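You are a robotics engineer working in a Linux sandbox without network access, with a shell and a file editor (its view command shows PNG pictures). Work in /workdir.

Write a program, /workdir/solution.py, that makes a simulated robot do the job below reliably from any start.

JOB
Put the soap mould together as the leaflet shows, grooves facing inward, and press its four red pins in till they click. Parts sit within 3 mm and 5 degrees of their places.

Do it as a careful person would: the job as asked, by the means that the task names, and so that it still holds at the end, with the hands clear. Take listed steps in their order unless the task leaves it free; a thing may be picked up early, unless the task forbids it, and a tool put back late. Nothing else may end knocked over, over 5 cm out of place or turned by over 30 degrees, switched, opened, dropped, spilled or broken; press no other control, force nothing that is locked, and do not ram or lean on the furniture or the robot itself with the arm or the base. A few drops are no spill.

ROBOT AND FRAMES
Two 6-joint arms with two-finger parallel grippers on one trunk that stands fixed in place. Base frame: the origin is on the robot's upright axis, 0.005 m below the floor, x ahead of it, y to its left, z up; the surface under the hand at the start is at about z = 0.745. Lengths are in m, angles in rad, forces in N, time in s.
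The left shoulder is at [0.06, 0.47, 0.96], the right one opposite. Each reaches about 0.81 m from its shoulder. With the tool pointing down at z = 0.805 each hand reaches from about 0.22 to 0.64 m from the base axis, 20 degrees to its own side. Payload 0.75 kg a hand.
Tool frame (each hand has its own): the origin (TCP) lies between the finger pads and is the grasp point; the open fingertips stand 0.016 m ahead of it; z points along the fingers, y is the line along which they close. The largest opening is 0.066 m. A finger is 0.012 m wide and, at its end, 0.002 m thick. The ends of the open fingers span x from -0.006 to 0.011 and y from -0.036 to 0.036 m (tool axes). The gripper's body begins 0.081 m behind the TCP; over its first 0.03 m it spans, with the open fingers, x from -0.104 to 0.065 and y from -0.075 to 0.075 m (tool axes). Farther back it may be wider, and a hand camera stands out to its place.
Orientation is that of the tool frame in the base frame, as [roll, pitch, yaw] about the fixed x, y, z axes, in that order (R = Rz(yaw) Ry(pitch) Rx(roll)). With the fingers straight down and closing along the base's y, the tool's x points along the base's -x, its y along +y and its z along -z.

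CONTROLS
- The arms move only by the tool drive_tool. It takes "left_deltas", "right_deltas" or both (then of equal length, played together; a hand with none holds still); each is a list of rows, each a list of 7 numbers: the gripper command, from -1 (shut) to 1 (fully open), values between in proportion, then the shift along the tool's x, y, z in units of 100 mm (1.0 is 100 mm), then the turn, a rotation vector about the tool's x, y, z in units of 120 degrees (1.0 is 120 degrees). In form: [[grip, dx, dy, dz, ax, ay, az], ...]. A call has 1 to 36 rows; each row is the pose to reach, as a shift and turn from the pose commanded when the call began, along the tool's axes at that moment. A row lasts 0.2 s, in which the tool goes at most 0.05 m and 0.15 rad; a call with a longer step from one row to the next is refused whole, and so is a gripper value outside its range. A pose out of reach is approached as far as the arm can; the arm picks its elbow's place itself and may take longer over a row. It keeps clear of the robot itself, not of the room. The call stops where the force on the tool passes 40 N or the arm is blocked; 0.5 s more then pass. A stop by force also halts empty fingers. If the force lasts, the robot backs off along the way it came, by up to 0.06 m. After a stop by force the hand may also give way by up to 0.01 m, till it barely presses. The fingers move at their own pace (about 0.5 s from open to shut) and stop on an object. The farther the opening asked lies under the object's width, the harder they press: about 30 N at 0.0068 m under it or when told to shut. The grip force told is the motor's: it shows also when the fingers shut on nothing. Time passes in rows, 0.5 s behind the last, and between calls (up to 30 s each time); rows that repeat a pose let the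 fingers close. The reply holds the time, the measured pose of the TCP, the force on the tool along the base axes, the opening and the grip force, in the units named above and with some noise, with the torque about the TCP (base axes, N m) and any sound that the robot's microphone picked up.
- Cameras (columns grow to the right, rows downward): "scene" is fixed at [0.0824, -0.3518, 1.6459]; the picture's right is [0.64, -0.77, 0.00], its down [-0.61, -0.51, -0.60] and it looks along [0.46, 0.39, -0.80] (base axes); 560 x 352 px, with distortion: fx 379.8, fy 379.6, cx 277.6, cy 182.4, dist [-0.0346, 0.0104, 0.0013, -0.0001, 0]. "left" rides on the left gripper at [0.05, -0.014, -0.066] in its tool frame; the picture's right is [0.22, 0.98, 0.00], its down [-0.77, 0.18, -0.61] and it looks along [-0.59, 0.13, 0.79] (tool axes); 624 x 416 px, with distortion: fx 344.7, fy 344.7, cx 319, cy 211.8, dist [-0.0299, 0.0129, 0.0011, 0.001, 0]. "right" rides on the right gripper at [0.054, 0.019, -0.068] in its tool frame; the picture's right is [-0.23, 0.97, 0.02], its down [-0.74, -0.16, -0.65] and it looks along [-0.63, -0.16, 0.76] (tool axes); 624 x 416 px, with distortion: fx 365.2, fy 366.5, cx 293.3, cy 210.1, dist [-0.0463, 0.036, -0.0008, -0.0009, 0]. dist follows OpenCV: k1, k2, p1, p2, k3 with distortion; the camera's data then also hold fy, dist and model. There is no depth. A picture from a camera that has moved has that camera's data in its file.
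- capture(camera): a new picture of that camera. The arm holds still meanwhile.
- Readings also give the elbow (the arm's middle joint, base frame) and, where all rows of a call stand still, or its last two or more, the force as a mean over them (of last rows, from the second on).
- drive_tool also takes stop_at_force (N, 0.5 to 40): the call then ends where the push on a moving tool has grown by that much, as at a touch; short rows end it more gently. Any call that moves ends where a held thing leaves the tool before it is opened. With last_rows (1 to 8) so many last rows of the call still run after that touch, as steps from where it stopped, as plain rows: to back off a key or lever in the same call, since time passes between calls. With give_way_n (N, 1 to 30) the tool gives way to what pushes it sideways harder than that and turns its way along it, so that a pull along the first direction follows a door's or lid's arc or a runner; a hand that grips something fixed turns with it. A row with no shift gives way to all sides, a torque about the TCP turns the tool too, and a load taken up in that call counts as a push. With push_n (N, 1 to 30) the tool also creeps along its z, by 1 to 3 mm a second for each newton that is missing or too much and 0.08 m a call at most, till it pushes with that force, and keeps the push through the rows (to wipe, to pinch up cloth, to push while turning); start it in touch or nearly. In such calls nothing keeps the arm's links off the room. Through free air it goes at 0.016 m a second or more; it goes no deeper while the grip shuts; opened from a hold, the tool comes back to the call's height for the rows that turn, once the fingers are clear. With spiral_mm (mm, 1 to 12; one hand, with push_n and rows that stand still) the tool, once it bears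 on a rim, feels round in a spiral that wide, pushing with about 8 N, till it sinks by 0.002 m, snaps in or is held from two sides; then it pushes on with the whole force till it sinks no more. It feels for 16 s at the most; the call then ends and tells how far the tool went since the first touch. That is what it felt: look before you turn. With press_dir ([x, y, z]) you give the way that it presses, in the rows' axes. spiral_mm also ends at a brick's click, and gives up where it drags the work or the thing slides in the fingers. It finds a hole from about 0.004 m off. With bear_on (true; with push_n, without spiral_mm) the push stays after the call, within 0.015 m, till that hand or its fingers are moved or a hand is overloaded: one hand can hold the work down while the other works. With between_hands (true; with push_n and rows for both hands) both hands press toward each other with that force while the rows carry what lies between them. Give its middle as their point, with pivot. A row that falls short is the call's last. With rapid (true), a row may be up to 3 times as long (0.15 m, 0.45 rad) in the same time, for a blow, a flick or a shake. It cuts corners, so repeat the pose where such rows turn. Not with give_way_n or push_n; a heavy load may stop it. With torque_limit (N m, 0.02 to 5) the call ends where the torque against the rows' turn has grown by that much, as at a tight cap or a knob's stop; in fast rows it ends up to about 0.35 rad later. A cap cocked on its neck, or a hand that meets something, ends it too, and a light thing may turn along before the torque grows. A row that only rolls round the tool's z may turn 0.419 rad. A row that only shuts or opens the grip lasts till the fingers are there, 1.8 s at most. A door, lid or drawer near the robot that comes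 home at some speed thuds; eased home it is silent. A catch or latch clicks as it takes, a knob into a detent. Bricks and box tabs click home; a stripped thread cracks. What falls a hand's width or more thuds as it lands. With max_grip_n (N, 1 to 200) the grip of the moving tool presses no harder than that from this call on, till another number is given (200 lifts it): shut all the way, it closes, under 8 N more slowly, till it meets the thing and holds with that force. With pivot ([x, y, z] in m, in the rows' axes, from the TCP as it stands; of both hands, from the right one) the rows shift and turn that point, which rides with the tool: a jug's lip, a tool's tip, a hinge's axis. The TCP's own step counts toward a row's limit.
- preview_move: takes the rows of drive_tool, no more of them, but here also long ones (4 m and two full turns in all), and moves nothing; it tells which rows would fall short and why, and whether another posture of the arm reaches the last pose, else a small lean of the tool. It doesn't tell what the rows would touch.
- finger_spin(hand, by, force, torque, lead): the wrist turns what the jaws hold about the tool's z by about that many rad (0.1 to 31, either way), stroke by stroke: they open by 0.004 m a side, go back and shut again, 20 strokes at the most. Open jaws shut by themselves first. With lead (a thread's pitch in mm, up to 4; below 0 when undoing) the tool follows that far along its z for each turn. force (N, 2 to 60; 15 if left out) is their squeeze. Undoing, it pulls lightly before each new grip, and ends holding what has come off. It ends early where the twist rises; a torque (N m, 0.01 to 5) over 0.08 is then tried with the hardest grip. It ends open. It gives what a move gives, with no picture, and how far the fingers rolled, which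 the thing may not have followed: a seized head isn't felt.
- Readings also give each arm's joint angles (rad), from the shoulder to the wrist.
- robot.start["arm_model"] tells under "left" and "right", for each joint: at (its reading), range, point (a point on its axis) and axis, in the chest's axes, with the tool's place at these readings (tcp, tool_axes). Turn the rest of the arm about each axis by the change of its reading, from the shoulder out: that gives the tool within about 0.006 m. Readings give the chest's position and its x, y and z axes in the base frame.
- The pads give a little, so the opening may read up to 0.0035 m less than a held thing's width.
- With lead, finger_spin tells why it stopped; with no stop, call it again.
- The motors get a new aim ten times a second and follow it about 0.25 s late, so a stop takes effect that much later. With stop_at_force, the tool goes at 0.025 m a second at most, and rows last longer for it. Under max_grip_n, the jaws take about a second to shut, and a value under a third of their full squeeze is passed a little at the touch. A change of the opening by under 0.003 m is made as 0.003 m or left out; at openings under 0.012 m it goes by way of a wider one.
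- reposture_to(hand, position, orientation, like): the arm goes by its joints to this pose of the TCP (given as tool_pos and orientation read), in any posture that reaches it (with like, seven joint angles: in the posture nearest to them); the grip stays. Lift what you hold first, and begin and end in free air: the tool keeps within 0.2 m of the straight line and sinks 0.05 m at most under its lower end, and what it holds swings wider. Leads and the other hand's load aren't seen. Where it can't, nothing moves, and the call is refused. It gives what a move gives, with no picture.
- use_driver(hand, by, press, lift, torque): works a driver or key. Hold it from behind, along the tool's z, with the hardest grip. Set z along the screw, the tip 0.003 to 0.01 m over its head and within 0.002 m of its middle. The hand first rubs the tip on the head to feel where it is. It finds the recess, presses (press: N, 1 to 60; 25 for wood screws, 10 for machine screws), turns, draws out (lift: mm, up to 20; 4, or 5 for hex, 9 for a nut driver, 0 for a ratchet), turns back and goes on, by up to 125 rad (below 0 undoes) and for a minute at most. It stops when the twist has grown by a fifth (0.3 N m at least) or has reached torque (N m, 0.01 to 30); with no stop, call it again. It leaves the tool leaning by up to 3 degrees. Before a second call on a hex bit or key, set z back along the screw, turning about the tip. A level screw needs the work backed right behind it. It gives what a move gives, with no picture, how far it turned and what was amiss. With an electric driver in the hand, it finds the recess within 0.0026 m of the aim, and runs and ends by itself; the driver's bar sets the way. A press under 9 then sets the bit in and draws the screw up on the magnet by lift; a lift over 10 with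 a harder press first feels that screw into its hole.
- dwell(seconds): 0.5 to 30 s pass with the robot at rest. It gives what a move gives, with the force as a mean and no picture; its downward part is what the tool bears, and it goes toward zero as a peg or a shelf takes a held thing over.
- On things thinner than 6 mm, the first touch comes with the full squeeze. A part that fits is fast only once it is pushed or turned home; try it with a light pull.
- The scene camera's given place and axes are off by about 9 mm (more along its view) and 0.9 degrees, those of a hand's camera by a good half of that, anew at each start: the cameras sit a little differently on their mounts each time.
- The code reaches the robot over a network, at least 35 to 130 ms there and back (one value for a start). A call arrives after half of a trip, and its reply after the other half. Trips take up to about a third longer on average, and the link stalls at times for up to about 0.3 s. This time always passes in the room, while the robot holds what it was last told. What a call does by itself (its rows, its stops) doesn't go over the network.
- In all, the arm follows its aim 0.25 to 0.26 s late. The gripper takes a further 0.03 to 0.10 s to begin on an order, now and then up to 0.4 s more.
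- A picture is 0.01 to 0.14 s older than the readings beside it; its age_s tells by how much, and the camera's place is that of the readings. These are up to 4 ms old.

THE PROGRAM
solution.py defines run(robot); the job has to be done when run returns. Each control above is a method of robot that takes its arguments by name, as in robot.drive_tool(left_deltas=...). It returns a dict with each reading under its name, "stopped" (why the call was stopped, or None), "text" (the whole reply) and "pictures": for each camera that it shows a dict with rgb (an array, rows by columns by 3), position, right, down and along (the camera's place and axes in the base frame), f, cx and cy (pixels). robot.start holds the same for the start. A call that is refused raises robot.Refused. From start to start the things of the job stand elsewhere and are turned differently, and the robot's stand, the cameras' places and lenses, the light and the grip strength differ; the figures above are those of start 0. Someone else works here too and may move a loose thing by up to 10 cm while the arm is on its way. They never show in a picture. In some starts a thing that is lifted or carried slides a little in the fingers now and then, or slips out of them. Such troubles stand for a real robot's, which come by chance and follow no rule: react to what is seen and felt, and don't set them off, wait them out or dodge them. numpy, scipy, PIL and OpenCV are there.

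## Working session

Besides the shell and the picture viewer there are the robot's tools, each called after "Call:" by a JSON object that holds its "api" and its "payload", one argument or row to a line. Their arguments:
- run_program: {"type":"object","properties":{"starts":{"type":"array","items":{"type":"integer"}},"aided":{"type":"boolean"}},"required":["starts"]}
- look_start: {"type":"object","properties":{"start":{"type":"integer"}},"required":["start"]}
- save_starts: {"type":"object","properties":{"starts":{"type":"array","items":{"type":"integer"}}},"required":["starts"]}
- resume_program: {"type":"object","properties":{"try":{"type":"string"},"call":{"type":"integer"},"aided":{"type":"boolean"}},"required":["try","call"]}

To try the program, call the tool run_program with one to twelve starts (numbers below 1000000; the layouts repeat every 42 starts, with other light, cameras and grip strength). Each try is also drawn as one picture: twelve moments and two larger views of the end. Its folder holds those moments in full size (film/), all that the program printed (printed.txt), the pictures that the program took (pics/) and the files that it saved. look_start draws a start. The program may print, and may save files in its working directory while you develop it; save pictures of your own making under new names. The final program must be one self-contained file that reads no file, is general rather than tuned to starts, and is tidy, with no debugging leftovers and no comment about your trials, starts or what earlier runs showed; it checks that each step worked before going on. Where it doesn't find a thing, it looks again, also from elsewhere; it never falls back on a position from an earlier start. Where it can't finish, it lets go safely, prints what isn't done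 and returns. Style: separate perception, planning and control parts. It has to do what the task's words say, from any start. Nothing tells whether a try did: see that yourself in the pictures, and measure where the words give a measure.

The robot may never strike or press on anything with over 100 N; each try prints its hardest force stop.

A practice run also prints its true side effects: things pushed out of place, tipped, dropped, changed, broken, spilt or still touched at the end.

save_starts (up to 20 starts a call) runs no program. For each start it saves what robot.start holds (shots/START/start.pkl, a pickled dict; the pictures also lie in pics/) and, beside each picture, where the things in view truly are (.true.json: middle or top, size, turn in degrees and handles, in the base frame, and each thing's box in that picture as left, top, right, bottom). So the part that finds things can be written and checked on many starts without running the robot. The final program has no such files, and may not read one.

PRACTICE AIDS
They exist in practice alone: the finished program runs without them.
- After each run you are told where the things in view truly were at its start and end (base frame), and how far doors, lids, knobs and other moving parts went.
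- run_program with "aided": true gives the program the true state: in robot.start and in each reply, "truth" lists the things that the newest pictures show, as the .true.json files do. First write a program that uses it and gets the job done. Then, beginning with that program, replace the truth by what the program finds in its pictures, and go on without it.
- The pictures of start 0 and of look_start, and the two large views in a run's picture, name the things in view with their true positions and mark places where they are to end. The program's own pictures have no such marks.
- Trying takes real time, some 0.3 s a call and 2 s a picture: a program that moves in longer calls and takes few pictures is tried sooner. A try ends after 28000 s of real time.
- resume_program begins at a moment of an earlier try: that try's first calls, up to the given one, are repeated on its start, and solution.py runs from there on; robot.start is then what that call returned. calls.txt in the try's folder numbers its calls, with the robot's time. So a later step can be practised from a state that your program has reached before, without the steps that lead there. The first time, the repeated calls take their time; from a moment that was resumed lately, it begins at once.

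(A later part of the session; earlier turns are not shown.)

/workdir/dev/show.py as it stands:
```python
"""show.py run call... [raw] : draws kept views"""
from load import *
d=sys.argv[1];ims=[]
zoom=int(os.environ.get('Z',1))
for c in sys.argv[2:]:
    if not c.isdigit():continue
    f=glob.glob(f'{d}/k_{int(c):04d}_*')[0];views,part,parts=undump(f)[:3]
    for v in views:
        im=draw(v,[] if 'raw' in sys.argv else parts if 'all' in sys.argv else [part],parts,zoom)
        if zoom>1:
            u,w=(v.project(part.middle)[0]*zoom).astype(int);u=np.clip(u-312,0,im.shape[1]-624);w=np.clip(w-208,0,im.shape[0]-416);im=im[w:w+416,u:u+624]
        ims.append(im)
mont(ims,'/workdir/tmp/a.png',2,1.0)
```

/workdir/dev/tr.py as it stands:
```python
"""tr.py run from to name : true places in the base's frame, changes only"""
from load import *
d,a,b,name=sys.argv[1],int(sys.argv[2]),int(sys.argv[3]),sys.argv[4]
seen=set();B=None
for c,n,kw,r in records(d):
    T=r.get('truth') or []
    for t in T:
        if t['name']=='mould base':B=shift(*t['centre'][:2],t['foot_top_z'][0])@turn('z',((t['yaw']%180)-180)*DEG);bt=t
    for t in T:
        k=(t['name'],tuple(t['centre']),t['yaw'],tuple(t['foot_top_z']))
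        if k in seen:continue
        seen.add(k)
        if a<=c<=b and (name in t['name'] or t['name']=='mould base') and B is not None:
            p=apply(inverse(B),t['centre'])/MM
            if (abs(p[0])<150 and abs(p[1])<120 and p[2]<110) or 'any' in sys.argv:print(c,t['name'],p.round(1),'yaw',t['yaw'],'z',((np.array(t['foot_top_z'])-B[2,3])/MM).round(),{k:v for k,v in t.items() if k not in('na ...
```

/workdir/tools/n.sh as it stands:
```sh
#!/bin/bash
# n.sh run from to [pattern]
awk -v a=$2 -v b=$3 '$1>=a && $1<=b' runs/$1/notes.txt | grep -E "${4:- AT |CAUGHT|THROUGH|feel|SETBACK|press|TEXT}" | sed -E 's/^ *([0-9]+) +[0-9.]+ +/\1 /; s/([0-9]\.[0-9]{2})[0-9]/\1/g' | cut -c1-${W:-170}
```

```bash
cd /workdir && export OPENBLAS_NUM_THREADS=1 && python dev/tr.py runs/020_start7 385 600 pin | cut -c1-100 | head -60; tools/n.sh 020_start7 470 560
```

```text
387 locking pin [116.5 -85.   92. ] yaw 152.0 z [ 56. 128.] 
390 locking pin [117.5 -84.   93. ] yaw 152.0 z [ 57. 129.] 
391 locking pin [118.5 -83.9  93. ] yaw 152.0 z [ 57. 129.] 
392 locking pin [118.5 -84.9  90. ] yaw 152.0 z [ 54. 126.] 
393 locking pin [118.5 -84.9  86. ] yaw 152.0 z [ 50. 122.] 
394 locking pin [118.5 -83.9  86. ] yaw 152.0 z [ 50. 122.] 
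395 locking pin [118.5 -83.9  80. ] yaw 152.0 z [ 44. 116.] 
396 locking pin [117.5 -83.   77. ] yaw 152.0 z [ 41. 113.] 
399 locking pin [118.5 -82.9  77. ] yaw 152.0 z [ 41. 113.] 
400 locking pin [118.5 -83.9  75. ] yaw 152.0 z [ 39. 111.] 
401 locking pin [119.5 -83.9  75. ] yaw 152.0 z [ 39. 111.] 
403 locking pin [118.5 -83.9  71. ] yaw 152.0 z [ 35. 107.] 
406 locking pin [118.5 -83.9  70. ] yaw 152.0 z [ 34. 106.] 
407 locking pin [117.5 -84.   70. ] yaw 151.0 z [ 34. 106.] 
408 locking pin [117.5 -84.   69. ] yaw 151.0 z [ 33. 105.] 
411 locking pin [116.4 -82.   67. ] yaw 153.0 z [ 31. 104.] 
414 locking pin [115.4 -82.   67. ] yaw 154.0 z [ 30. 103.] 
419 locking pin [115.4 -82.   67. ] yaw 155.0 z [ 30. 103.] 
425 locking pin [115.4 -82.   67. ] yaw 156.0 z [ 30. 103.] 
426 locking pin [115.4 -82.   66. ] yaw 155.0 z [ 30. 103.] 
427 locking pin [115.4 -82.   66. ] yaw 156.0 z [ 30. 103.] 
435 locking pin [115.4 -82.   66. ] yaw 154.0 z [ 30. 103.] 
438 locking pin [115.4 -82.   66. ] yaw 153.0 z [ 30. 103.] 
439 locking pin [115.4 -82.   66. ] yaw 152.0 z [ 30. 103.] 
444 locking pin [115.4 -82.   66. ] yaw 152.0 z [ 29. 102.] 
445 locking pin [115.4 -82.   65. ] yaw 152.0 z [ 28. 101.] 
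453 locking pin [116.4 -82.   63. ] yaw 152.0 z [ 27. 100.] 
468 locking pin [116.4 -82.   63. ] yaw 151.0 z [ 27. 100.] 
471 locking pin [117.5 -83.   63. ] yaw 151.0 z [27. 99.] 
472 locking pin [117.5 -83.   63. ] yaw 150.0 z [27. 99.] 
473 locking pin [117.5 -84.   63. ] yaw 150.0 z [27. 99.] 
474 locking pin [117.5 -84.   63. ] yaw 149.0 z [27. 99.] 
477 locking pin [116.5 -84.   62. ] yaw 149.0 z [26. 98.] 
484 locking pin [116.5 -84.   62. ] yaw 149.0 z [25. 98.] 
485 locking pin [116.5 -84.   61. ] yaw 149.0 z [25. 98.] 
486 locking pin [116.5 -84.   61. ] yaw 149.0 z [25. 97.] 
501 locking pin [116.5 -84.   61. ] yaw 150.0 z [25. 97.] 
507 locking pin [116.5 -83.   61. ] yaw 152.0 z [25. 97.] 
510 locking pin [116.5 -83.   60. ] yaw 153.0 z [23. 96.] 
524 locking pin [116.5 -83.   59. ] yaw 153.0 z [23. 96.] 
527 locking pin [115.5 -83.   59. ] yaw 153.0 z [23. 96.] 
537 locking pin [116.5 -83.   59. ] yaw 153.0 z [23. 95.] 
538 locking pin [116.5 -83.   59. ] yaw 154.0 z [23. 95.] 
544 locking pin [116.5 -83.   59. ] yaw 154.0 z [22. 95.] 
565 locking pin [116.5 -83.   59. ] yaw 153.0 z [22. 95.] 
574 locking pin [116.5 -84.   59. ] yaw 153.0 z [23. 95.] 
575 locking pin [116.5 -84.   59. ] yaw 153.0 z [22. 95.] 
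579 locking pin [115.5 -84.   59. ] yaw 153.0 z [22. 95.] 
598 locking pin [116.5 -84.   59. ] yaw 154.0 z [22. 95.] 
470 AT 10.15 [1.1 3.4 20.9 1.1 2.0 20.9] push -4.82
476 AT 10.15 [0.4 0.7 20.8 0.9 -0.7 20.8] push 4.00
483 AT 10.15 [0.2 0.6 19.2 0.0 -0.7 19.2] push 9.75
490 AT 10.15 [0.1 0.3 19.1 -0.0 -0.7 19.1] push 9.10
497 AT 10.15 [-0.1 -0.0 19.0 -0.1 -0.8 19.0] push 7.90
500 AT 10.15 [-0.1 -0.1 19.0 -0.1 -0.8 19.0] push 6.79
503 AT 10.15 [-0.4 -1.3 19.0 0.1 -1.0 18.9] push -2.83
509 AT 10.15 [-0.8 0.0 18.7 -0.1 0.3 18.7] push 4.50
516 AT 10.15 [-0.6 0.7 17.2 -1.1 0.9 17.2] push 10.62
523 AT 10.15 [-0.7 0.1 17.1 -1.0 0.6 17.1] push 10.16
530 AT 10.15 [-0.5 0.4 16.9 -1.2 0.8 16.9] push 8.46
533 AT 10.15 [-0.7 -0.0 16.8 -1.2 0.8 16.8] push 8.76
536 AT 10.15 [-0.5 -0.1 16.8 -1.0 0.7 16.8] push -3.60
540 AT 10.15 [0.1 1.0 16.6 0.5 0.3 16.6] push 6.02
547 AT 10.15 [0.1 1.2 16.3 0.9 0.5 16.3] push 7.50
554 AT 10.15 [0.0 0.9 16.2 0.9 0.5 16.2] push 7.45
```

```bash
cd /workdir && export OPENBLAS_NUM_THREADS=1 && python dev/tr.py runs/020_start10 480 600 pin | cut -c1-100 | head -60; tools/n.sh 020_start10 480 600
```

```text
486 locking pin [-114.   -82.4  107. ] yaw 28.0 z [ 72. 143.] 
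488 locking pin [-113.1  -82.6  107. ] yaw 28.0 z [ 72. 143.] 
489 locking pin [-114.2  -83.4  108. ] yaw 28.0 z [ 72. 143.] 
490 locking pin [-113.1  -82.6  105. ] yaw 28.0 z [ 69. 140.] 
491 locking pin [-114.2  -83.4  100. ] yaw 28.0 z [ 64. 136.] 
492 locking pin [-114.2  -83.4   98. ] yaw 28.0 z [ 62. 134.] 
495 locking pin [-114.2  -83.4   96. ] yaw 28.0 z [ 61. 132.] 
502 locking pin [-114.   -82.4   92. ] yaw 28.0 z [ 56. 127.] 
505 locking pin [-114.2  -83.4   92. ] yaw 28.0 z [ 57. 128.] 
507 locking pin [-115.   -82.3   93. ] yaw 28.0 z [ 57. 128.] 
508 locking pin [-115.2  -83.3   89. ] yaw 28.0 z [ 53. 125.] 
509 locking pin [-115.2  -83.3   86. ] yaw 28.0 z [ 50. 121.] 
510 locking pin [-115.2  -83.3   83. ] yaw 28.0 z [ 47. 118.] 
511 locking pin [-115.2  -83.3   79. ] yaw 28.0 z [ 43. 114.] 
512 locking pin [-115.2  -83.3   75. ] yaw 28.0 z [ 39. 111.] 
516 locking pin [-115.2  -83.3   75. ] yaw 28.0 z [ 39. 110.] 
517 locking pin [-115.2  -83.3   74. ] yaw 28.0 z [ 39. 110.] 
518 locking pin [-115.2  -83.3   74. ] yaw 28.0 z [ 38. 110.] 
521 locking pin [-114.4  -84.4   74. ] yaw 25.0 z [ 38. 110.] 
522 locking pin [-114.4  -84.4   74. ] yaw 25.0 z [ 39. 110.] 
523 locking pin [-114.4  -84.4   75. ] yaw 24.0 z [ 39. 110.] 
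524 locking pin [-115.2  -83.3   75. ] yaw 24.0 z [ 39. 110.] 
529 locking pin [-115.2  -83.3   74. ] yaw 24.0 z [ 39. 110.] 
535 locking pin [-115.2  -83.3   70. ] yaw 24.0 z [ 35. 106.] 
541 locking pin [-115.2  -83.3   68. ] yaw 24.0 z [ 33. 103.] 
542 locking pin [-115.2  -83.3   67. ] yaw 24.0 z [ 31. 102.] 
545 locking pin [-115.4  -84.2   59. ] yaw 26.0 z [23. 94.] 
546 locking pin [-115.4  -84.2   57. ] yaw 26.0 z [21. 92.] 
547 locking pin [-115.2  -83.3   57. ] yaw 26.0 z [21. 92.] 
569 locking pin [-114.4  -84.4   57. ] yaw 28.0 z [21. 92.] 
569 mould base [ 0.  0. 11.] yaw -80.0 z [ 0. 22.] 
570 locking pin [-115.4  -84.2   57. ] yaw 28.0 z [21. 92.] 
575 locking pin [-115.4  -84.2   55. ] yaw 28.0 z [20. 91.] 
578 locking pin [-115.4  -84.2   55. ] yaw 28.0 z [19. 90.] 
591 locking pin [-115.4  -84.2   54. ] yaw 28.0 z [18. 90.] 
596 locking pin [-115.4  -84.2   50. ] yaw 28.0 z [15. 86.] 
599 locking pin [-115.4  -84.2   46. ] yaw 28.0 z [10. 81.] 
485 AT 52.25 [-5.3 5.0 73.1 -4.9 3.8 73.1] push -0.28
488 AT 52.25 [0.6 0.5 64.9 -0.3 0.4 64.9] push -0.29
494 AT 52.25 [-0.5 -0.4 55.6 -1.6 -0.8 55.6] push -0.08
497 AT 52.25 [-0.2 -0.2 54.0 -1.3 -0.7 54.0] push -1.43
501 AT 52.25 [-0.2 -0.2 54.0 -1.4 -0.5 54.0] push 0.23
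504 AT 52.25 [0.2 0.2 49.6 -1.0 0.8 49.6] push -1.03
504 THROUGH pin 2 (51.7, 'short wall') attempt 0
514 AT 30.52 [-0.0 -0.9 33.2 -1.6 0.4 33.1] push 2.08
520 AT 30.52 [0.5 -1.3 32.2 -1.3 0.8 32.2] push 2.72
527 AT 30.52 [0.4 -1.4 32.9 0.1 -0.1 32.9] push 1.95
534 AT 30.52 [0.6 -1.7 32.6 -0.1 -0.0 32.6] push 1.49
537 AT 30.52 [0.7 -1.8 28.6 -0.3 0.2 28.5] push 2.46
537 THROUGH pin 2 (30.20000000000003, 'long wall') attempt 0
544 AT 10.00 [1.7 -2.3 24.9 0.2 0.1 24.9] push 7.33
551 AT 10.00 [1.6 -1.8 15.2 0.5 -0.2 15.2] push 6.07
558 AT 10.00 [1.8 -2.0 15.2 0.5 -0.1 15.2] push 6.25
565 AT 10.00 [1.7 -2.1 15.2 0.4 0.0 15.1] push 7.04
568 AT 10.00 [1.8 -2.3 15.2 0.4 0.0 15.1] push 6.54
571 AT 10.00 [1.1 -1.2 15.2 0.9 -1.1 15.2] push -10.53
574 AT 10.00 [1.4 -1.4 15.2 0.8 -1.4 15.2] push 0.31
581 AT 10.00 [1.4 -1.3 13.2 0.3 -1.4 13.2] push 8.02
588 AT 10.00 [1.6 -1.5 13.2 0.3 -1.2 13.1] push 7.93
595 AT 10.00 [1.7 -1.7 12.5 0.3 -1.1 12.4] push 8.04
598 AT 10.00 [1.5 -1.8 8.7 0.2 -0.8 8.6] push 7.98
598 THROUGH pin 2 (9.90000000000006, 'base') attempt 1
```

```bash
cd /workdir && export OPENBLAS_NUM_THREADS=1 && tools/n.sh 020_start10 150 235; echo; tools/n.sh 020_start0 600 720;  python dev/tr.py runs/020_start0 600 680 wall | cut -c1-100 | tail -20
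```

```text
153 AT 3.94 [-0.4 0.7 77.0 -0.4 3.4 77.4 -0.5 2.4 77.2] push -0.30
156 AT 3.94 [0.2 1.6 16.9 0.2 3.1 16.7 0.3 1.7 16.8] push 0.96
164 AT 3.94 [0.1 -1.2 6.2 0.1 1.1 8.2 -0.2 -0.4 7.2] push 0.30
168 AT 3.94 [-0.3 -0.2 6.4 -0.3 -0.5 7.7 -0.5 -0.6 7.1] push -0.98
171 AT 3.94 [0.3 0.8 2.7 0.3 0.6 3.2 0.2 0.6 2.9] push -0.54
174 AT 3.94 [0.4 1.3 11.8 0.4 0.2 12.7 0.3 0.6 12.2] push -7.16
181 AT 3.94 [-0.5 -0.5 4.4 -0.5 -0.3 9.3 -1.3 -0.9 6.8] push -6.13
188 AT 3.94 [0.5 2.5 6.1 0.5 1.1 6.4 0.5 2.2 6.2] push -1.49
195 AT 3.94 [1.9 1.6 5.4 1.9 0.9 7.1 1.7 1.8 6.3] push -2.96
199 AT 3.94 [0.1 0.6 6.4 0.1 -0.3 6.2 0.1 0.8 6.3] push -0.94
202 AT 3.94 [3.0 1.1 1.9 3.0 0.4 3.7 2.7 1.2 2.8] push 1.11
205 AT 3.94 [2.5 1.6 13.6 2.4 0.7 15.2 2.2 1.1 14.4] push -6.47
211 AT 3.94 [-0.3 0.3 4.8 -0.3 -0.3 8.5 -0.9 -0.2 6.7] push -0.51
216 AT 3.94 [-0.1 -0.3 8.1 -0.1 -0.4 6.6 0.1 -0.2 7.4] push -0.47
219 AT 3.94 [0.7 0.0 1.3 0.7 0.2 0.3 0.9 0.1 0.8] push 0.14
219 THROUGH long wall 1 (3.9, 'base') attempt 2
221 AT 3.94 [0.7 -1.3 1.3 0.7 -1.2 0.3 0.9 -1.2 0.8] push 0.14
225 AT 3.94 [-1.0 -0.3 1.1 -1.0 0.3 0.7 -1.0 0.6 0.9] push -0.83
228 AT 3.94 [0.7 -0.1 0.6 0.7 0.4 1.3 0.6 0.7 1.0] push -2.17

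602 AT 20.32 [0.2 -0.3 19.9 0.2 0.8 21.5 -0.1 -0.6 20.7] push 1.75
602 CAUGHT short wall 0 (20.29999999999997, 'long wall') [19.9 21.5]
602 feel [0.0 -0.8 -1.3] 1.75
603 feel [-0.1 -0.8 -1.3] 1.98
604 feel [0.3 -1.9 -0.9] 0.13
605 feel [1.2 -1.0 0.8] -0.70
606 feel [1.9 -1.0 2.3] -1.41
608 AT 20.32 [-0.7 -1.8 16.7 -0.8 0.8 17.1 -0.8 -1.3 16.9] push -1.41
608 THROUGH short wall 0 (20.29999999999997, 'long wall') attempt 1
614 AT 3.90 [-1.0 0.0 5.1 -1.0 0.7 5.8 -1.1 -0.9 5.4] push 1.22
621 AT 3.90 [-1.3 1.0 6.2 -1.4 1.4 4.3 -1.0 0.2 5.2] push 1.19
628 AT 3.90 [-1.3 0.9 7.4 -1.4 0.5 4.2 -0.7 0.0 5.8] push 1.92
635 AT 3.90 [-0.3 -0.5 7.4 -0.4 -1.0 3.8 0.4 -0.9 5.6] push 1.36
638 AT 3.90 [-0.6 -0.5 4.1 -0.7 -0.8 -0.1 0.2 -0.9 2.0] push 4.21
641 AT 3.90 [-0.6 -0.8 9.3 -0.6 -1.0 7.5 -0.2 -1.0 8.4] push -7.79
644 AT 3.90 [-0.7 -0.5 8.4 -0.7 -0.1 6.4 -0.3 -0.9 7.4] push -1.72
651 AT 3.90 [-0.9 0.6 10.0 -1.1 -0.5 0.6 0.9 -0.1 5.3] push 0.44
658 AT 3.90 [-0.7 -0.6 10.4 -0.9 -0.8 1.0 1.1 0.3 5.7] push 2.26
661 AT 3.90 [-0.6 0.2 9.2 -0.8 -0.6 0.7 1.1 0.1 4.9] push 1.88
664 AT 3.90 [-0.6 0.4 9.1 -0.8 -0.8 -0.0 1.1 0.1 4.5] push 5.11
667 AT 3.90 [-0.5 -0.4 9.0 -0.5 -0.6 5.9 0.2 -0.4 7.4] push -8.67
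670 AT 3.90 [-0.4 -0.2 8.9 -0.4 -0.1 7.1 -0.1 -0.1 8.0] push -4.23
673 AT 3.90 [-0.4 -0.0 8.9 -0.4 0.2 6.9 -0.0 -0.2 7.9] push -0.36
678 AT 3.90 [-0.5 0.1 8.5 -0.5 0.3 3.8 0.4 -0.2 6.1] push 1.21
681 AT 3.90 [-0.6 0.1 8.6 -0.7 0.3 1.1 0.8 -0.0 4.8] push 1.99
684 AT 3.90 [-0.7 0.2 8.8 -0.8 0.5 0.4 1.0 0.3 4.5] push 5.44
687 AT 3.90 [-0.2 -0.5 10.5 -0.3 -0.1 8.3 0.2 -0.1 9.4] push -7.22
690 AT 3.90 [0.0 0.1 10.6 0.0 0.8 10.5 0.0 0.2 10.6] push -1.38
697 AT 3.90 [0.2 0.5 7.7 0.1 1.2 1.5 1.4 0.2 4.5] push 1.97
704 AT 3.90 [0.5 0.4 7.6 0.5 1.1 4.7 1.1 0.6 6.1] push 1.94
710 AT 3.90 [0.5 0.3 7.8 0.5 0.7 5.7 0.9 0.8 6.7] push 0.46
713 AT 3.90 [0.6 0.8 8.0 0.6 0.6 6.3 1.0 1.0 7.1] push 8.23
716 AT 3.90 [0.2 -0.0 9.6 0.2 0.8 7.8 0.5 0.7 8.7] push -8.49
719 AT 3.90 [-0.0 0.7 9.0 -0.0 1.6 8.5 0.1 1.0 8.7] push -2.55
639 short mould wall [116.    1.1  47. ] yaw -2.0 z [25. 68.] 
642 short mould wall [116.    1.1  46. ] yaw -2.0 z [23. 68.] 
646 short mould wall [116.    1.1  44. ] yaw -2.0 z [20. 68.] 
646 mould base [ 0.  0. 11.] yaw -92.0 z [ 0. 22.] 
647 short mould wall [116.    1.1  43. ] yaw -2.0 z [17. 69.] 
648 short mould wall [116.   2.  43.] yaw -2.0 z [18. 69.] 
652 long mould wall [  1.8 -81.   39. ] yaw -92.0 z [17. 61.] 
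652 short mould wall [115.   3.  44.] yaw -2.0 z [18. 69.] 
652 long mould wall [ 1.1 84.1 38. ] yaw 88.0 z [17. 60.] 
653 long mould wall [  1.8 -81.   39. ] yaw -92.0 z [17. 60.] 
653 short mould wall [116.   3.  44.] yaw -2.0 z [18. 70.] 
655 short mould wall [116.   3.  44.] yaw -2.0 z [18. 69.] 
659 short mould wall [115.   3.  43.] yaw -2.0 z [18. 68.] 
662 short mould wall [115.   3.  43.] yaw -2.0 z [17. 68.] 
665 short mould wall [116.   2.  46.] yaw -2.0 z [23. 68.] 
668 short mould wall [116.   2.  46.] yaw -2.0 z [24. 68.] 
675 short mould wall [116.   2.  45.] yaw -2.0 z [22. 68.] 
676 short mould wall [116.   2.  44.] yaw -2.0 z [21. 67.] 
679 short mould wall [116.   3.  43.] yaw -2.0 z [18. 68.] 
680 short mould wall [116.   3.  43.] yaw -2.0 z [18. 67.] 
```

```bash
cd /workdir && export OPENBLAS_NUM_THREADS=1 && grep ROUTE runs/020_start0/notes.txt; W=200 tools/n.sh 020_start0 608 664 "settle|shift|turn| AT |mould|load"; python dev/show.py runs/020_start0 638 664 all
```

```text
 110  181.3 ROUTE 10.9 long wall>0 L x14 z21 t-0d > R x-98 z21 t-35u
 120  215.4 ROUTE 10.8 long wall>0 L x13 z19 t1u > R x-98 z21 t-35u
 132  241.0 ROUTE 2.5 long wall>0 R x-98 z22 t-35u
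 266  341.0 ROUTE 0.3 long wall>1 L x-14 z21 t-15d
 276  355.4 ROUTE 0.1 long wall>1 L x-15 z20 t-15d
 361  420.4 ROUTE 0.2 short wall>1 L x14 z21 t15d
 372  438.2 ROUTE 0.0 short wall>1 L x14 z21 t15d
 485  511.3 ROUTE 8.0 short wall>0 L x42 z21 t-0d > R x-28 z28 t-41d
 493  523.4 ROUTE 6.9 short wall>0 L x42 z20 t0u > R x-28 z28 t-41d
 504  549.2 ROUTE 0.4 short wall>0 R x-28 z28 t-41d
 904  792.0 ROUTE 10.3 short wall>0 R x-28 z31 t-66d > L x40 z21 t-63d flat > R x-28 z21 t-15u
608 load 0.61 0.61 [-0.3 -0.1 0.1 2.6 4.8 1.4] 14.40
608 mould 0.68 [-0.1 -0.0 -0.4] [-0.2 -0.2 -0.2 -0.8] [-1.2 0.6 -1.2 0.6] [0.1 -0.1 0.1 -0.8]
608 AT 20.32 [-0.7 -1.8 16.7 -0.8 0.8 17.1 -0.8 -1.3 16.9] push -1.41
608 settle [1.7 0.6 0.2 1.7 -0.2 -0.2] -1.41
608 turn [-6.5 -1.9 -3.1 -2.7 -8.6 9.3] 1
609 settle [0.4 0.0 0.2 0.4 0.1 -0.5] -1.94
609 shift [0.3 0.0 -4.3] [0.2 -0.2 0.4 0.2 0.1 -0.4 0.1 1.0 0.0]
610 shift [0.1 0.7 -6.6] [0.1 -0.1 0.5 0.1 -0.4 -0.3 0.1 1.0 0.0]
611 shift [0.7 -0.1 -3.1] [0.1 -0.0 0.4 0.1 -0.3 -0.4 0.1 1.1 0.0]
614 load 0.63 0.63 [0.1 0.0 -0.4 -0.8 1.6 -2.9] 14.40
614 mould 0.64 [0.3 -0.2 1.6] [-0.1 -0.3 -0.1 -0.7] [-1.3 0.5 -1.3 0.7] [0.1 -0.1 0.1 -0.8]
614 AT 3.90 [-1.0 0.0 5.1 -1.0 0.7 5.8 -1.1 -0.9 5.4] push 1.22
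614 settle [1.0 -0.0 1.3 1.0 -0.7 0.6] 1.22
614 settle [1.0 -0.0 1.3 1.0 -0.7 0.6] 1.22
614 turn [1.7 3.3 -20.8 27.6 18.6 -35.1] 2
615 settle [0.9 -0.5 0.5 0.9 0.2 1.2] 1.81
615 shift [0.9 -0.6 -0.2] [0.1 -0.1 0.1 0.1 -0.3 0.3 -0.0 0.5 0.0]
616 settle [0.9 -0.4 0.5 0.9 0.0 1.3] 0.75
616 shift [0.8 -0.1 0.5] [0.1 -0.6 0.0 0.1 0.3 0.5 -0.0 0.6 0.0]
617 settle [0.8 -0.5 0.4 0.8 -0.6 1.9] 0.65
617 shift [0.9 -0.3 0.3] [-0.2 -0.3 0.0 -0.2 -0.3 0.7 -0.2 0.4 0.1]
618 settle [0.8 -0.5 0.4 0.8 -0.6 2.0] 0.10
618 shift [0.9 -0.3 0.4] [-0.1 -0.2 0.0 -0.1 -0.3 0.7 -0.2 0.4 0.1]
619 settle [0.8 -0.6 0.4 0.8 -0.8 1.9] 1.19
621 load 0.63 0.63 [-0.1 -0.0 -0.1 -5.2 1.1 -0.1] 14.40
621 mould 0.66 [0.1 -0.2 3.1] [0.1 -0.3 0.1 -0.8] [-1.3 0.6 -1.3 0.6] [0.1 -0.1 0.1 -0.8]
621 AT 3.90 [-1.3 1.0 6.2 -1.4 1.4 4.3 -1.0 0.2 5.2] push 1.19
621 settle [1.3 -1.0 0.2 1.4 -1.4 2.2] 1.19
621 settle [1.3 -1.0 0.2 1.4 -1.4 2.2] 1.19
621 turn [1.7 -1.9 3.1 -14.9 6.7 12.3] 2
622 settle [1.1 -0.8 -0.6 1.1 -0.9 0.3] 0.04
622 shift [4.4 -2.9 0.0] [-0.0 0.0 -0.4 -0.0 -0.6 0.2 -0.1 0.5 -0.0]
623 settle [0.9 -0.9 -0.7 0.9 -1.5 0.1] 0.16
623 shift [1.2 -0.9 0.1] [-0.4 0.1 -0.3 -0.4 -0.9 0.1 -0.2 0.4 -0.0]
624 settle [0.4 -1.1 -0.5 0.4 -2.2 0.4] -1.00
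624 turn [1.7 1.7 3.0 -3.2 10.8 10.5] 2
625 settle [0.3 -0.2 -0.9 0.3 -0.8 0.0] 0.63
625 shift [-1.5 0.7 -1.0] [0.2 -0.3 -0.2 0.2 -0.1 0.1 -0.0 0.4 -0.0]
626 settle [0.3 -0.3 -0.4 0.3 -0.3 0.5] 1.92
628 load 0.59 0.59 [-0.0 0.1 0.6 -0.5 10.3 1.2] 14.40
628 mould 0.65 [0.3 -0.2 1.4] [0.3 -0.3 0.3 -0.5] [-1.4 0.6 -1.4 0.6] [0.1 -0.1 0.1 -0.8]
628 AT 3.90 [-1.3 0.9 7.4 -1.4 0.5 4.2 -0.7 0.0 5.8] push 1.92
628 settle [1.3 -0.9 -1.0 1.4 -0.5 2.2] 1.92
628 settle [1.3 -0.9 -1.0 1.4 -0.5 2.2] 1.92
628 turn [0.0 -0.6 8.2 -14.6 1.1 6.9] 2
629 settle [-1.0 -0.9 -1.2 -1.0 -0.7 -1.1] -1.26
629 shift [2.0 1.1 3.3] [-0.2 0.2 -0.5 -0.2 -0.2 0.1 -0.2 0.3 -0.0]
630 settle [-0.8 0.3 -1.2 -0.8 -0.2 -0.7] -1.19
630 shift [-2.9 2.2 -2.8] [0.0 -0.4 -0.1 0.0 0.2 0.2 -0.0 0.2 0.0]
631 settle [-0.8 0.8 -1.2 -0.8 0.3 -0.7] 1.03
631 shift [-0.8 0.7 -0.9] [0.1 0.4 -0.1 0.1 -0.5 0.1 -0.0 0.1 0.0]
632 settle [-0.9 0.7 -1.0 -0.9 0.5 -0.9] 1.91
632 shift [-0.3 -0.1 -0.5] [-0.0 0.3 -0.0 -0.0 -0.3 0.1 -0.0 0.1 0.0]
633 settle [-0.7 0.6 0.1 -0.7 0.5 0.1] 1.36
635 load 0.60 0.60 [-0.9 0.0 0.9 -2.8 15.1 -0.9] 14.40
635 mould 0.63 [-0.0 -0.0 2.4] [0.7 -0.3 0.7 -0.4] [-1.4 0.1 -1.4 0.6] [0.1 -0.1 0.1 -0.8]
635 AT 3.90 [-0.3 -0.5 7.4 -0.4 -1.0 3.8 0.4 -0.9 5.6] push 1.36
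635 shift [1.1 -2.2 -6.3] [-0.4 0.1 -1.3 -0.4 -0.0 1.1 -0.4 0.2 -0.0]
638 load 0.65 0.65 [-1.1 0.1 0.6 -3.8 1.4 -1.5] 14.40
638 mould 0.60 [0.4 -0.0 1.6] [1.0 -0.4 0.9 0.1] [-1.5 0.0 -1.5 0.5] [0.1 -0.1 0.1 -0.8]
638 AT 3.90 [-0.6 -0.5 4.1 -0.7 -0.8 -0.1 0.2 -0.9 2.0] push 4.21
641 load 0.62 0.62 [-0.6 -0.1 0.5 -1.8 0.1 -3.9] 14.40
641 mould 0.63 [0.2 -0.1 1.3] [1.1 -0.4 1.1 0.0] [-1.6 0.1 -1.6 0.5] [0.1 -0.1 0.1 -0.8]
641 AT 3.90 [-0.6 -0.8 9.3 -0.6 -1.0 7.5 -0.2 -1.0 8.4] push -7.79
641 shift [0.9 -4.2 -11.2] [-0.1 0.7 -0.6 -0.1 -0.6 -1.1 0.0 0.5 -0.1]
644 load 0.62 0.62 [-0.2 -0.1 -0.0 0.4 16.1 0.6] 14.40
644 mould 0.64 [0.2 0.0 0.1] [1.1 -0.4 1.1 0.1] [-1.7 0.2 -1.7 0.5] [0.1 -0.1 0.1 -0.8]
644 AT 3.90 [-0.7 -0.5 8.4 -0.7 -0.1 6.4 -0.3 -0.9 7.4] push -1.72
644 settle [0.7 0.5 -2.0 0.7 0.1 -0.0] -1.72
644 settle [0.7 0.5 -2.0 0.7 0.1 -0.0] -1.72
644 turn [0.9 12.8 -3.1 -14.8 2.3 17.7] 2
645 settle [0.3 0.6 -1.4 0.3 -0.2 -0.3] 1.30
645 turn [0.8 3.2 -3.1 -9.3 2.3 14.6] 2
646 settle [-0.3 0.1 -0.3 -0.3 1.0 0.0] 2.22
646 shift [1.9 1.8 2.1] [-0.0 -0.3 -0.1 -0.0 -0.1 0.2 -0.1 0.3 0.0]
647 settle [-1.0 -0.2 0.1 -1.0 1.0 0.7] 1.82
647 turn [5.3 0.0 4.2 -5.9 12.8 0.7] 2
648 settle [-1.2 -0.0 -0.3 -1.1 1.0 0.1] 0.32
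648 shift [0.5 2.4 0.5] [-0.0 -0.9 -0.1 -0.0 0.6 0.2 -0.1 0.0 0.0]
649 settle [-1.2 -0.1 -0.2 -1.2 1.1 -0.1] 0.44
651 load 0.65 0.65 [-1.1 0.2 0.2 -5.6 41.8 -0.4] 14.40
651 mould 0.59 [0.2 0.1 1.2] [1.4 -0.4 1.4 -0.0] [-1.8 -0.1 -1.8 0.5] [0.1 -0.1 0.1 -0.8]
651 AT 3.90 [-0.9 0.6 10.0 -1.1 -0.5 0.6 0.9 -0.1 5.3] push 0.44
651 settle [0.9 -0.6 -3.6 1.1 0.5 5.8] 0.44
651 settle [0.9 -0.6 -3.6 1.1 0.5 5.8] 0.44
651 turn [16.2 13.3 3.1 -68.4 33.1 48.5] 1
652 settle [-1.1 -0.2 -1.0 -1.1 0.9 -0.2] 1.14
652 turn [1.4 -1.9 0.0 9.8 -2.3 -16.4] 2
653 settle [-1.3 1.1 -1.5 -1.3 1.0 -0.6] -0.11
653 shift [-1.3 0.4 -2.4] [-0.1 0.3 -0.2 -0.1 -0.2 0.4 -0.1 -0.9 0.0]
654 settle [-1.4 1.0 -1.3 -1.4 0.9 -0.5] 2.11
654 shift [-0.1 0.4 -0.3] [-0.0 0.0 -0.0 -0.0 -0.3 0.5 -0.1 -0.9 0.0]
655 settle [-1.5 0.8 -0.9 -1.5 1.1 -0.4] 1.61
655 shift [-0.1 0.3 -0.4] [-0.2 -0.1 0.1 -0.2 -0.1 0.5 -0.1 -0.8 0.1]
656 settle [-1.5 0.7 -0.9 -1.5 0.9 -0.4] 2.26
658 load 0.63 0.63 [-1.0 -0.2 0.4 -8.0 40.8 3.1] 14.40
658 mould 0.61 [0.3 -0.0 2.2] [1.7 -0.4 1.7 0.0] [-1.7 -0.4 -1.7 0.3] [0.1 -0.1 0.1 -0.8]
658 AT 3.90 [-0.7 -0.6 10.4 -0.9 -0.8 1.0 1.1 0.3 5.7] push 2.26
658 settle [0.7 0.6 -4.0 0.9 0.8 5.4] 2.26
658 settle [0.7 0.6 -4.0 0.9 0.8 5.4] 2.26
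658 turn [5.5 -0.0 35.8 -87.1 0.7 96.3] 1
659 settle [-0.0 -0.1 -0.4 -0.0 -0.0 1.4] 1.88
661 load 0.66 0.66 [-1.4 -0.0 0.8 2.2 31.1 1.0] 14.40
661 mould 0.64 [0.2 0.1 0.5] [1.7 -0.4 1.7 0.2] [-1.7 -0.5 -1.7 0.2] [0.1 -0.1 0.1 -0.8]
661 AT 3.90 [-0.6 0.2 9.2 -0.8 -0.6 0.7 1.1 0.1 4.9] push 1.88
661 shift [2.1 -1.7 -4.6] [0.3 0.3 -3.3 0.6 -0.1 3.2 -0.7 -0.3 -0.0]
664 load 0.66 0.66 [-0.7 0.0 0.3 2.9 6.4 1.5] 14.40
664 mould 0.62 [0.2 0.1 0.6] [1.8 -0.4 1.8 0.3] [-1.8 -0.6 -1.8 0.2] [0.1 -0.1 0.1 -0.8]
664 AT 3.90 [-0.6 0.4 9.1 -0.8 -0.8 -0.0 1.1 0.1 4.5] push 5.11
```

View /workdir/tmp/a.png

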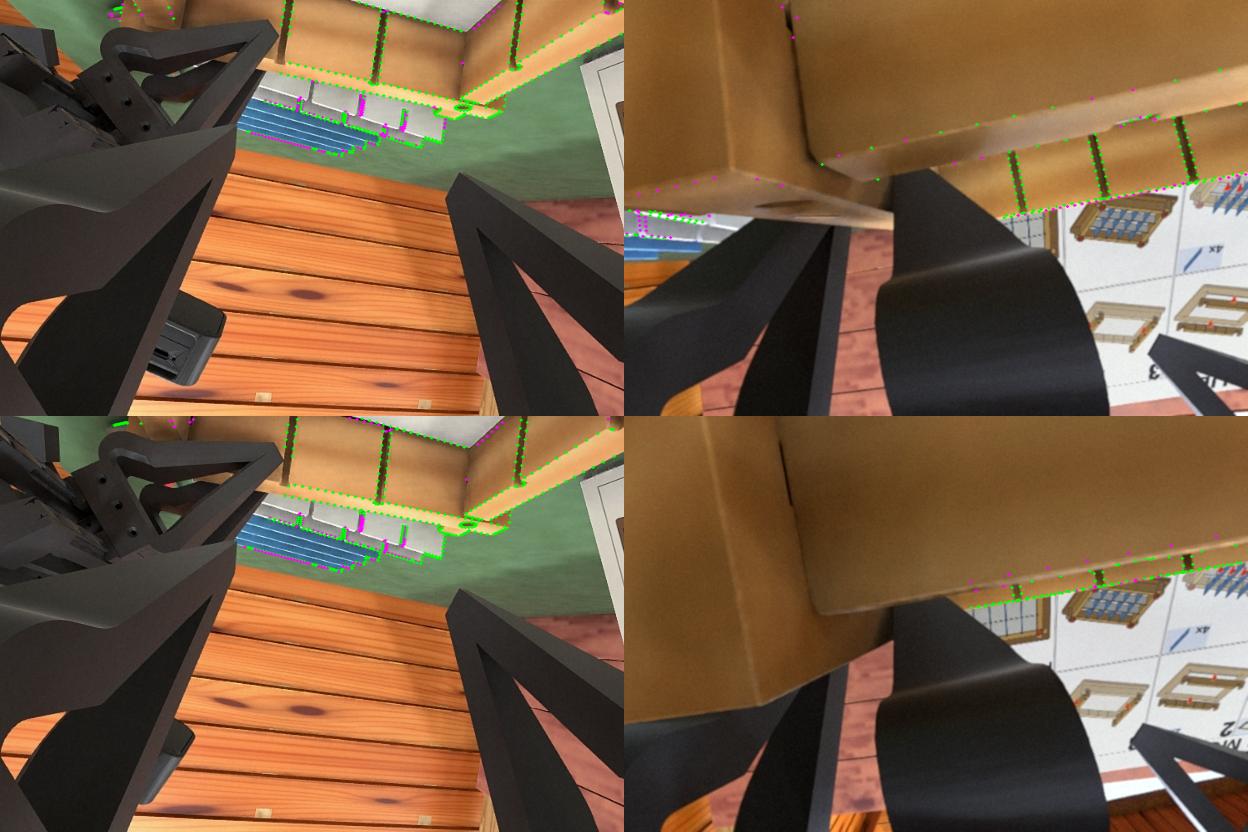

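```bash
cd /workdir && export OPENBLAS_NUM_THREADS=1 && grep ROUTE runs/020_start10/notes.txt | sed -n 3,4p; W=100 tools/n.sh 020_start10 174 202 "settle|shift|turn| AT "; cat dev/jt.py
```

```text
 138  188.6 ROUTE 0.0 long wall>1 L x0 z21 t-0d
 148  203.4 ROUTE 0.0 long wall>1 L x0 z21 t1u
174 AT 3.94 [0.4 1.3 11.8 0.4 0.2 12.7 0.3 0.6 12.2] push -7.16
174 settle [-0.4 -1.6 0.5 -0.4 -0.5 -0.5] -7.16
174 turn [1.7 2.0 3.1 -5.2 3.9 -8.1] 2
175 settle [-0.7 0.7 0.4 -0.7 -0.9 -1.0] -6.53
175 turn [0.0 0.0 0.0 5.8 2.8 11.2] 2
176 settle [2.0 -0.8 -1.1 2.0 1.3 0.8] -6.42
176 turn [-3.3 0.0 0.0 -2.3 -12.5 -15.2] 1
177 settle [-2.4 -0.8 1.3 -2.4 -1.6 -1.6] -5.68
177 shift [-1.1 6.8 -4.6] [-0.2 0.5 2.0 -0.1 -0.5 -1.8 0.3 0.3 0.0]
178 shift [0.1 1.2 -4.7] [0.4 1.0 1.6 0.5 -1.0 -2.9 0.5 0.3 -0.1]
181 AT 3.94 [-0.5 -0.5 4.4 -0.5 -0.3 9.3 -1.3 -0.9 6.8] push -6.13
181 settle [0.5 0.5 2.0 0.5 0.3 -2.9] -6.13
181 settle [0.5 0.5 2.0 0.5 0.3 -2.9] -6.13
181 turn [-1.7 34.9 -40.1 -1.4 36.5 1.5] 1
182 settle [1.8 1.1 0.5 1.8 1.7 1.2] 0.49
182 turn [0.0 1.6 -6.3 3.8 -2.3 -9.0] 2
183 settle [-2.8 -1.6 0.1 -2.8 -2.7 -2.5] 0.14
183 turn [0.0 2.4 3.1 -6.9 17.4 11.5] 1
184 settle [0.8 0.4 0.3 0.8 1.1 2.4] -0.67
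184 turn [6.7 -2.0 -8.0 -10.8 3.7 8.3] 2
185 settle [2.3 2.5 -0.4 2.3 1.1 2.3] -0.56
185 turn [0.8 0.0 -3.7 2.3 -10.5 5.9] 2
186 settle [-0.6 -2.5 0.7 -0.6 -1.0 0.1] -1.49
188 AT 3.94 [0.5 2.5 6.1 0.5 1.1 6.4 0.5 2.2 6.2] push -1.49
188 settle [-0.5 -2.5 0.3 -0.5 -1.1 0.1] -1.49
188 settle [-0.5 -2.5 0.3 -0.5 -1.1 0.1] -1.49
188 turn [-1.7 0.0 3.1 -11.2 10.4 -7.9] 1
189 settle [-0.1 1.4 -0.1 -0.1 1.0 0.2] -2.20
189 turn [-0.0 0.0 0.0 9.7 -6.9 -1.4] 2
190 settle [0.3 -1.5 -0.3 0.3 -1.0 0.6] -1.94
190 turn [0.0 0.0 0.0 -10.8 6.1 7.5] 2
191 settle [-0.5 0.8 0.0 -0.5 -0.3 -0.1] -1.59
191 shift [1.1 0.4 0.2] [-0.0 0.7 -0.1 -0.0 -0.4 0.0 -0.0 -0.4 -0.0]
192 settle [1.1 1.7 -0.9 1.1 0.8 0.7] -1.39
192 turn [-1.7 -0.7 2.0 6.9 -11.2 2.4] 2
193 settle [-2.3 -1.9 1.1 -2.3 -1.2 -1.2] -2.96
195 AT 3.94 [1.9 1.6 5.4 1.9 0.9 7.1 1.7 1.8 6.3] push -2.96
195 settle [-1.9 -1.6 1.0 -1.9 -0.9 -0.7] -2.96
195 settle [-1.9 -1.6 1.0 -1.9 -0.9 -0.7] -2.96
195 shift [-1.9 -1.6 6.4] [0.1 -0.9 -0.2 0.1 0.5 0.2 -0.0 -0.7 0.0]
196 settle [1.9 0.9 -1.2 1.9 1.4 1.7] -4.44
196 shift [0.2 -0.0 -6.2] [-0.0 -0.5 0.0 -0.0 0.5 0.4 -0.1 -0.5 0.0]
197 settle [0.5 -0.1 -0.3 0.5 0.4 0.5] -0.94
199 AT 3.94 [0.1 0.6 6.4 0.1 -0.3 6.2 0.1 0.8 6.3] push -0.94
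199 shift [-1.0 -0.2 -6.3] [-0.0 -0.8 0.2 -0.0 0.9 -0.0 0.0 -0.5 0.0]
202 AT 3.94 [3.0 1.1 1.9 3.0 0.4 3.7 2.7 1.2 2.8] push 1.11
from load import *
np.set_printoptions(precision=1)
d=sys.argv[1];side=sys.argv[2];a,b=int(sys.argv[3]),int(sys.argv[4])
R=records(d);q=None
arm=Arm(side,np.eye(4),None)
for c,n,kw,r in R:
    if n=='capture':continue
    q1=read_joints(r,side)
    if a<=c<=b and f'{side}_deltas' in kw:
        rows=np.array(kw[f'{side}_deltas']);T=link_frames(q)[-1]
        dq=solve_joints(T@nudge(np.eye(4),rows[-1,1:]*np.repeat([.1,120*DEG],3)))-q
        arm.joints=q1;wrist=apply(arm.tool(),[0,0,-WRIST_TO_TCP])
        tq=-arm.jacobian(wrist).T@np.r_[r[f'{side}_ft_force'],r[f'{side}_wrist_torque']]
        print(c,len(rows),'cmd',dq*1e3,'got',(q1-q)*1e3,'tq',(tq*[10,1,1,10,10,10]))
    q=q1
print(q)
```

```bash
cd /workdir && export OPENBLAS_NUM_THREADS=1 && python dev/jt.py runs/020_start10 left 153 230; python dev/show.py runs/020_start10 199
```

```text
154 7 cmd [  -7.8   89.3   83.4   11.2 -167.7  -12.5] got [  -2.1   88.7   66.5    7.1 -161.8   -3. ] tq [ 0.9  1.1  0.8  0.7 -0.7 -0.2]
157 1 cmd [  1.7  -1.9  -3.2 -16.9  11.7  17.9] got [ -1.8   0.6   2.9 -12.8   7.3  14.3] tq [ 3.6  0.6 -0.3 -0.1  0.9  0.5]
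158 1 cmd [  1.7  -0.   -3.1   9.5 -10.  -12.4] got [-0.2  2.3 -0.4  9.5 -4.9 -1.6] tq [-5.8  0.6 -0.7 -0.1 -0.9 -1.3]
159 2 cmd [  0.   -1.8 -16.2  -9.   13.8  -5.2] got [  0.3   0.2 -12.3  -6.5   7.3 -13. ] tq [ 0.8  0.5 -1.1 -0.6  0.8 -0.5]
160 2 cmd [  6.3  -8.8  28.    0.8 -19.5   4.9] got [  1.   -0.7  12.2   0.4 -11.4   0.1] tq [ 1.5 -1.   0.6  0.  -0.8  0.5]
161 2 cmd [ -1.8   9.1  17.8   1.  -26.8  -3.7] got [ -0.5   0.4  16.9   0.9 -27.6  -1.1] tq [-0.2  0.3  0.6  0.2 -0.9  0.2]
162 1 cmd [ 0.2 10.4 -6.1  0.2 -4.3 -0.1] got [ 0.5  7.3  2.3  0.5 -5.5 -0.1] tq [ 3.5  0.8 -0.2  0.3 -1.   0.1]
165 2 cmd [-0.1  1.7 -3.2  0.3 -1.1 13.4] got [-0.1  0.7 -0.6 -0.7 -6.3  7. ] tq [-0.5  0.4 -0.5  0.3 -0.9  0.9]
166 1 cmd [ 2.4 -3.9 -7.7 -0.5 11.5  3.3] got [ 0.2  0.9 -1.3 -0.1  8.8  2.8] tq [-2.1  0.2 -1.4 -0.2  0.7  0.3]
169 2 cmd [  0.3  18.3  -4.5   0.6 -13.8  -0.8] got [ 2.1 11.5 -5.8 -1.2 -4.1  4.3] tq [ 5.4  0.4 -1.4  0.3 -0.8  1.2]
172 2 cmd [ -8.9 -43.3  -3.6  -0.7  25.4   0.9] got [ -0.8 -16.8  -3.7   1.3  20.2   2.3] tq [-1.3 -2.7 -1.1  0.2  0.1  0.6]
175 2 cmd [ 1.7  1.9  3.2 -5.2  3.9 -8.1] got [ 0.  -1.   0.5 -4.9  1.2 -7.2] tq [-3.  -2.4  0.2 -0.4 -0.6  0.2]
176 2 cmd [-0.   0.   0.   5.8  2.8 11.2] got [ 0.1  0.8 -0.7  4.7 11.2 11. ] tq [-2.3 -2.4 -1.2  0.   0.8  0.7]
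177 1 cmd [ -3.3   0.   -0.   -2.3 -12.4 -15.2] got [ -1.3   0.3  -0.3  -1.4 -18.8 -11.1] tq [-0.7 -2.  -0.2 -0.8 -0.5 -0.5]
178 2 cmd [  7.4  -9.   34.4   1.1 -25.7   5.5] got [  0.5  -5.4  23.4  -1.7 -21.5   0.2] tq [-0.2 -2.5  0.5  0.2 -0.7  0.6]
179 1 cmd [  1.8   6.2   7.3   0.5 -13.6   0.8] got [ -0.2  -0.2   7.6   0.5 -13.5   1. ] tq [ 2.8 -2.2  0.3 -0.3 -1.   0.1]
182 1 cmd [ -1.6  35.  -40.4  -1.5  36.7   1.6] got [ -0.3  13.7 -20.8  -0.8  31.1   3.6] tq [ 2.2  0.9 -1.2  0.2  0.5  0.6]
183 2 cmd [ 0.   1.6 -6.3  3.9 -2.3 -9. ] got [  0.7   2.7 -13.2   1.8  -4.2  -6.6] tq [-1.8  0.7 -0.5  0.1 -0.6 -0.6]
184 1 cmd [-0.   2.4  3.2 -6.8 17.4 11.4] got [-0.1  5.8 -0.9 -3.3 16.1  8.5] tq [ 1.3  0.3 -0.5 -0.4  0.6  0.4]
185 2 cmd [  6.7  -2.   -8.  -10.7   3.7   8.3] got [  5.2   0.3  -1.9 -12.9  10.6   4.5] tq [-5.2  0.4 -1.3 -0.1  0.9  0.5]
186 2 cmd [  0.8   0.   -3.7   2.3 -10.5   5.8] got [  2.    0.4  -3.4   3.3 -12.8  10.6] tq [-1.2 -0.1 -1.3  0.   0.3  0.4]
189 1 cmd [ -1.7  -0.    3.2 -11.2  10.4  -7.9] got [ -0.4  -0.5   0.5 -10.8   7.7  -1.4] tq [ 3.7 -0.4 -0.5 -1.4  0.6 -1.3]
190 2 cmd [ 0.  -0.   0.   9.7 -6.9 -1.4] got [ 0.   0.5 -0.8 11.2 -2.9 -2.9] tq [-2.7 -0.3 -0.3  0.1 -0.5 -0.4]
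191 2 cmd [  0.    0.   -0.  -10.7   6.1   7.4] got [ 0.4 -0.3 -0.1 -9.1  0.7 -0.4] tq [-0.5 -0.1 -0.2 -0.6  0.6 -0.2]
192 1 cmd [ 2.4  0.7 -2.   0.   1.2  2.4] got [ 0.5 -0.  -0.2 -1.5  8.2  1.7] tq [ 7.6 -0.  -0.7  0.1  1.   0.4]
193 2 cmd [ -1.7  -0.7   2.    6.9 -11.1   2.4] got [ -0.4  -0.1   0.3   4.2 -18.7   3.6] tq [ 0.6 -0.7  0.1  0.4  0.4  0.4]
196 2 cmd [ -5.3 -11.4  -3.9  -0.5  15.4  -4.5] got [-0.3  0.5 -0.7 -0.1 20.  -1. ] tq [ 1.4 -1.5 -1.1 -0.8  0.7 -0.6]
197 2 cmd [  0.2  11.4   2.9   0.4 -14.4  -0.5] got [ 0.4 -1.2  1.6 -0.2 -9.1  0.7] tq [ 0.5  0.2 -1.1 -0.5 -1.  -0.6]
200 2 cmd [ -1.9  10.4   5.6   0.4 -15.9  -2.7] got [ -1.9   8.1  -0.4  -0.4 -18.   -2.1] tq [ 0.3  1.2 -0.1 -1.  -0.7 -1. ]
203 2 cmd [ -4.3 -50.4   9.8  14.5  19.7 -14.5] got [ -5.  -24.7   0.4  14.6  18.7 -11.9] tq [-2.9 -2.4  0.4  0.6  0.8 -0.2]
206 1 cmd [ 1.5 -5.3  9.8  0.2 -4.6  1.2] got [-0.  -5.3  7.6 -0.3  0.9 -0.4] tq [-2.4 -2.4  0.5  0.5 -0.7 -0.2]
207 1 cmd [  1.9   3.8  10.3   0.5 -14.2   1. ] got [  0.2  -0.6   8.6   0.4 -12.9   0.7] tq [ 0.  -1.8  0.6  0.3 -0.6 -0.1]
208 2 cmd [ -3.4   6.6  12.9   0.7 -19.4  -4.6] got [  0.2  -0.1  15.7   1.5 -21.5  -1.8] tq [ 4.8 -1.6  0.4  0.1 -0.6 -0.5]
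209 2 cmd [ -1.4  21.2 -14.3   0.3  -6.8  -1.8] got [-0.2  4.7  0.7 -0.2 -7.5 -0.2] tq [-2.2  0.4 -1.1  0.1 -0.9 -0.3]
212 1 cmd [  1.7  11.4 -20.4  -5.6  29.2  -1.6] got [  0.3  12.2 -17.4  -5.3  21.7  -3.1] tq [ 1.2  0.1 -1.3 -1.2  0.5 -1.3]
213 2 cmd [-0.  -1.9 -4.6  8.1  4.8  8.2] got [-2.6  0.3 -7.7 10.6  6.  -0.4] tq [-0.7  0.6 -0.7 -0.4  0.7 -0.7]
214 1 cmd [ 1.7  3.3  3.2 -5.6  2.7 -9.3] got [ 0.2 -0.7  0.6 -2.7  5.4 -2.6] tq [ 4.2  0.4 -0.8 -1.2 -0.1 -1.4]
217 2 cmd [  5.6  13.8   2.8   0.8 -16.8   4.4] got [  0.7  12.8  -0.   -0.9 -14.2  -0.3] tq [-1.6  0.7 -0.4 -0.7  0.1 -0.2]
222 1 cmd [ 4.1 -0.2 -2.   0.   2.   4.2] got [ 3.4  1.1 -0.1 -0.5 -0.5  0.3] tq [ 0.9  0.5 -0.4 -0.5 -0.2  0.2]
223 2 cmd [  4.5  -1.7  -6.7 -11.7   6.8  14.1] got [  5.8   0.   -0.8 -11.9   2.2  13.6] tq [ 1.   0.3 -0.7 -0.  -0.1  0.3]
226 2 cmd [-1.7 -0.   3.1 -2.5 -8.   3.6] got [-0.6 -0.3  0.4 -2.4 -5.5  0.8] tq [-1.8 -0.4 -0.3 -0.2 -1.4  0.2]
229 3 cmd [ 0.  0. -0.  0.  0.  0.] got [ 0.5  0.2 -0.1 -0.8 -4.2  0.4] tq [ 1.2 -0.3  0.1 -0.1 -1.   0.2]
230 7 cmd [  -6.7 -121.5  -55.9   -3.2  154.8    0.3] got [  -1.9 -103.5  -45.6   -6.5  153.9    3.8] tq [ 0.  -1.8 -1.2 -0.3  0.7  0.3]
[-0.4  0.6  1.8 -0.6  1.3  2.4]
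```

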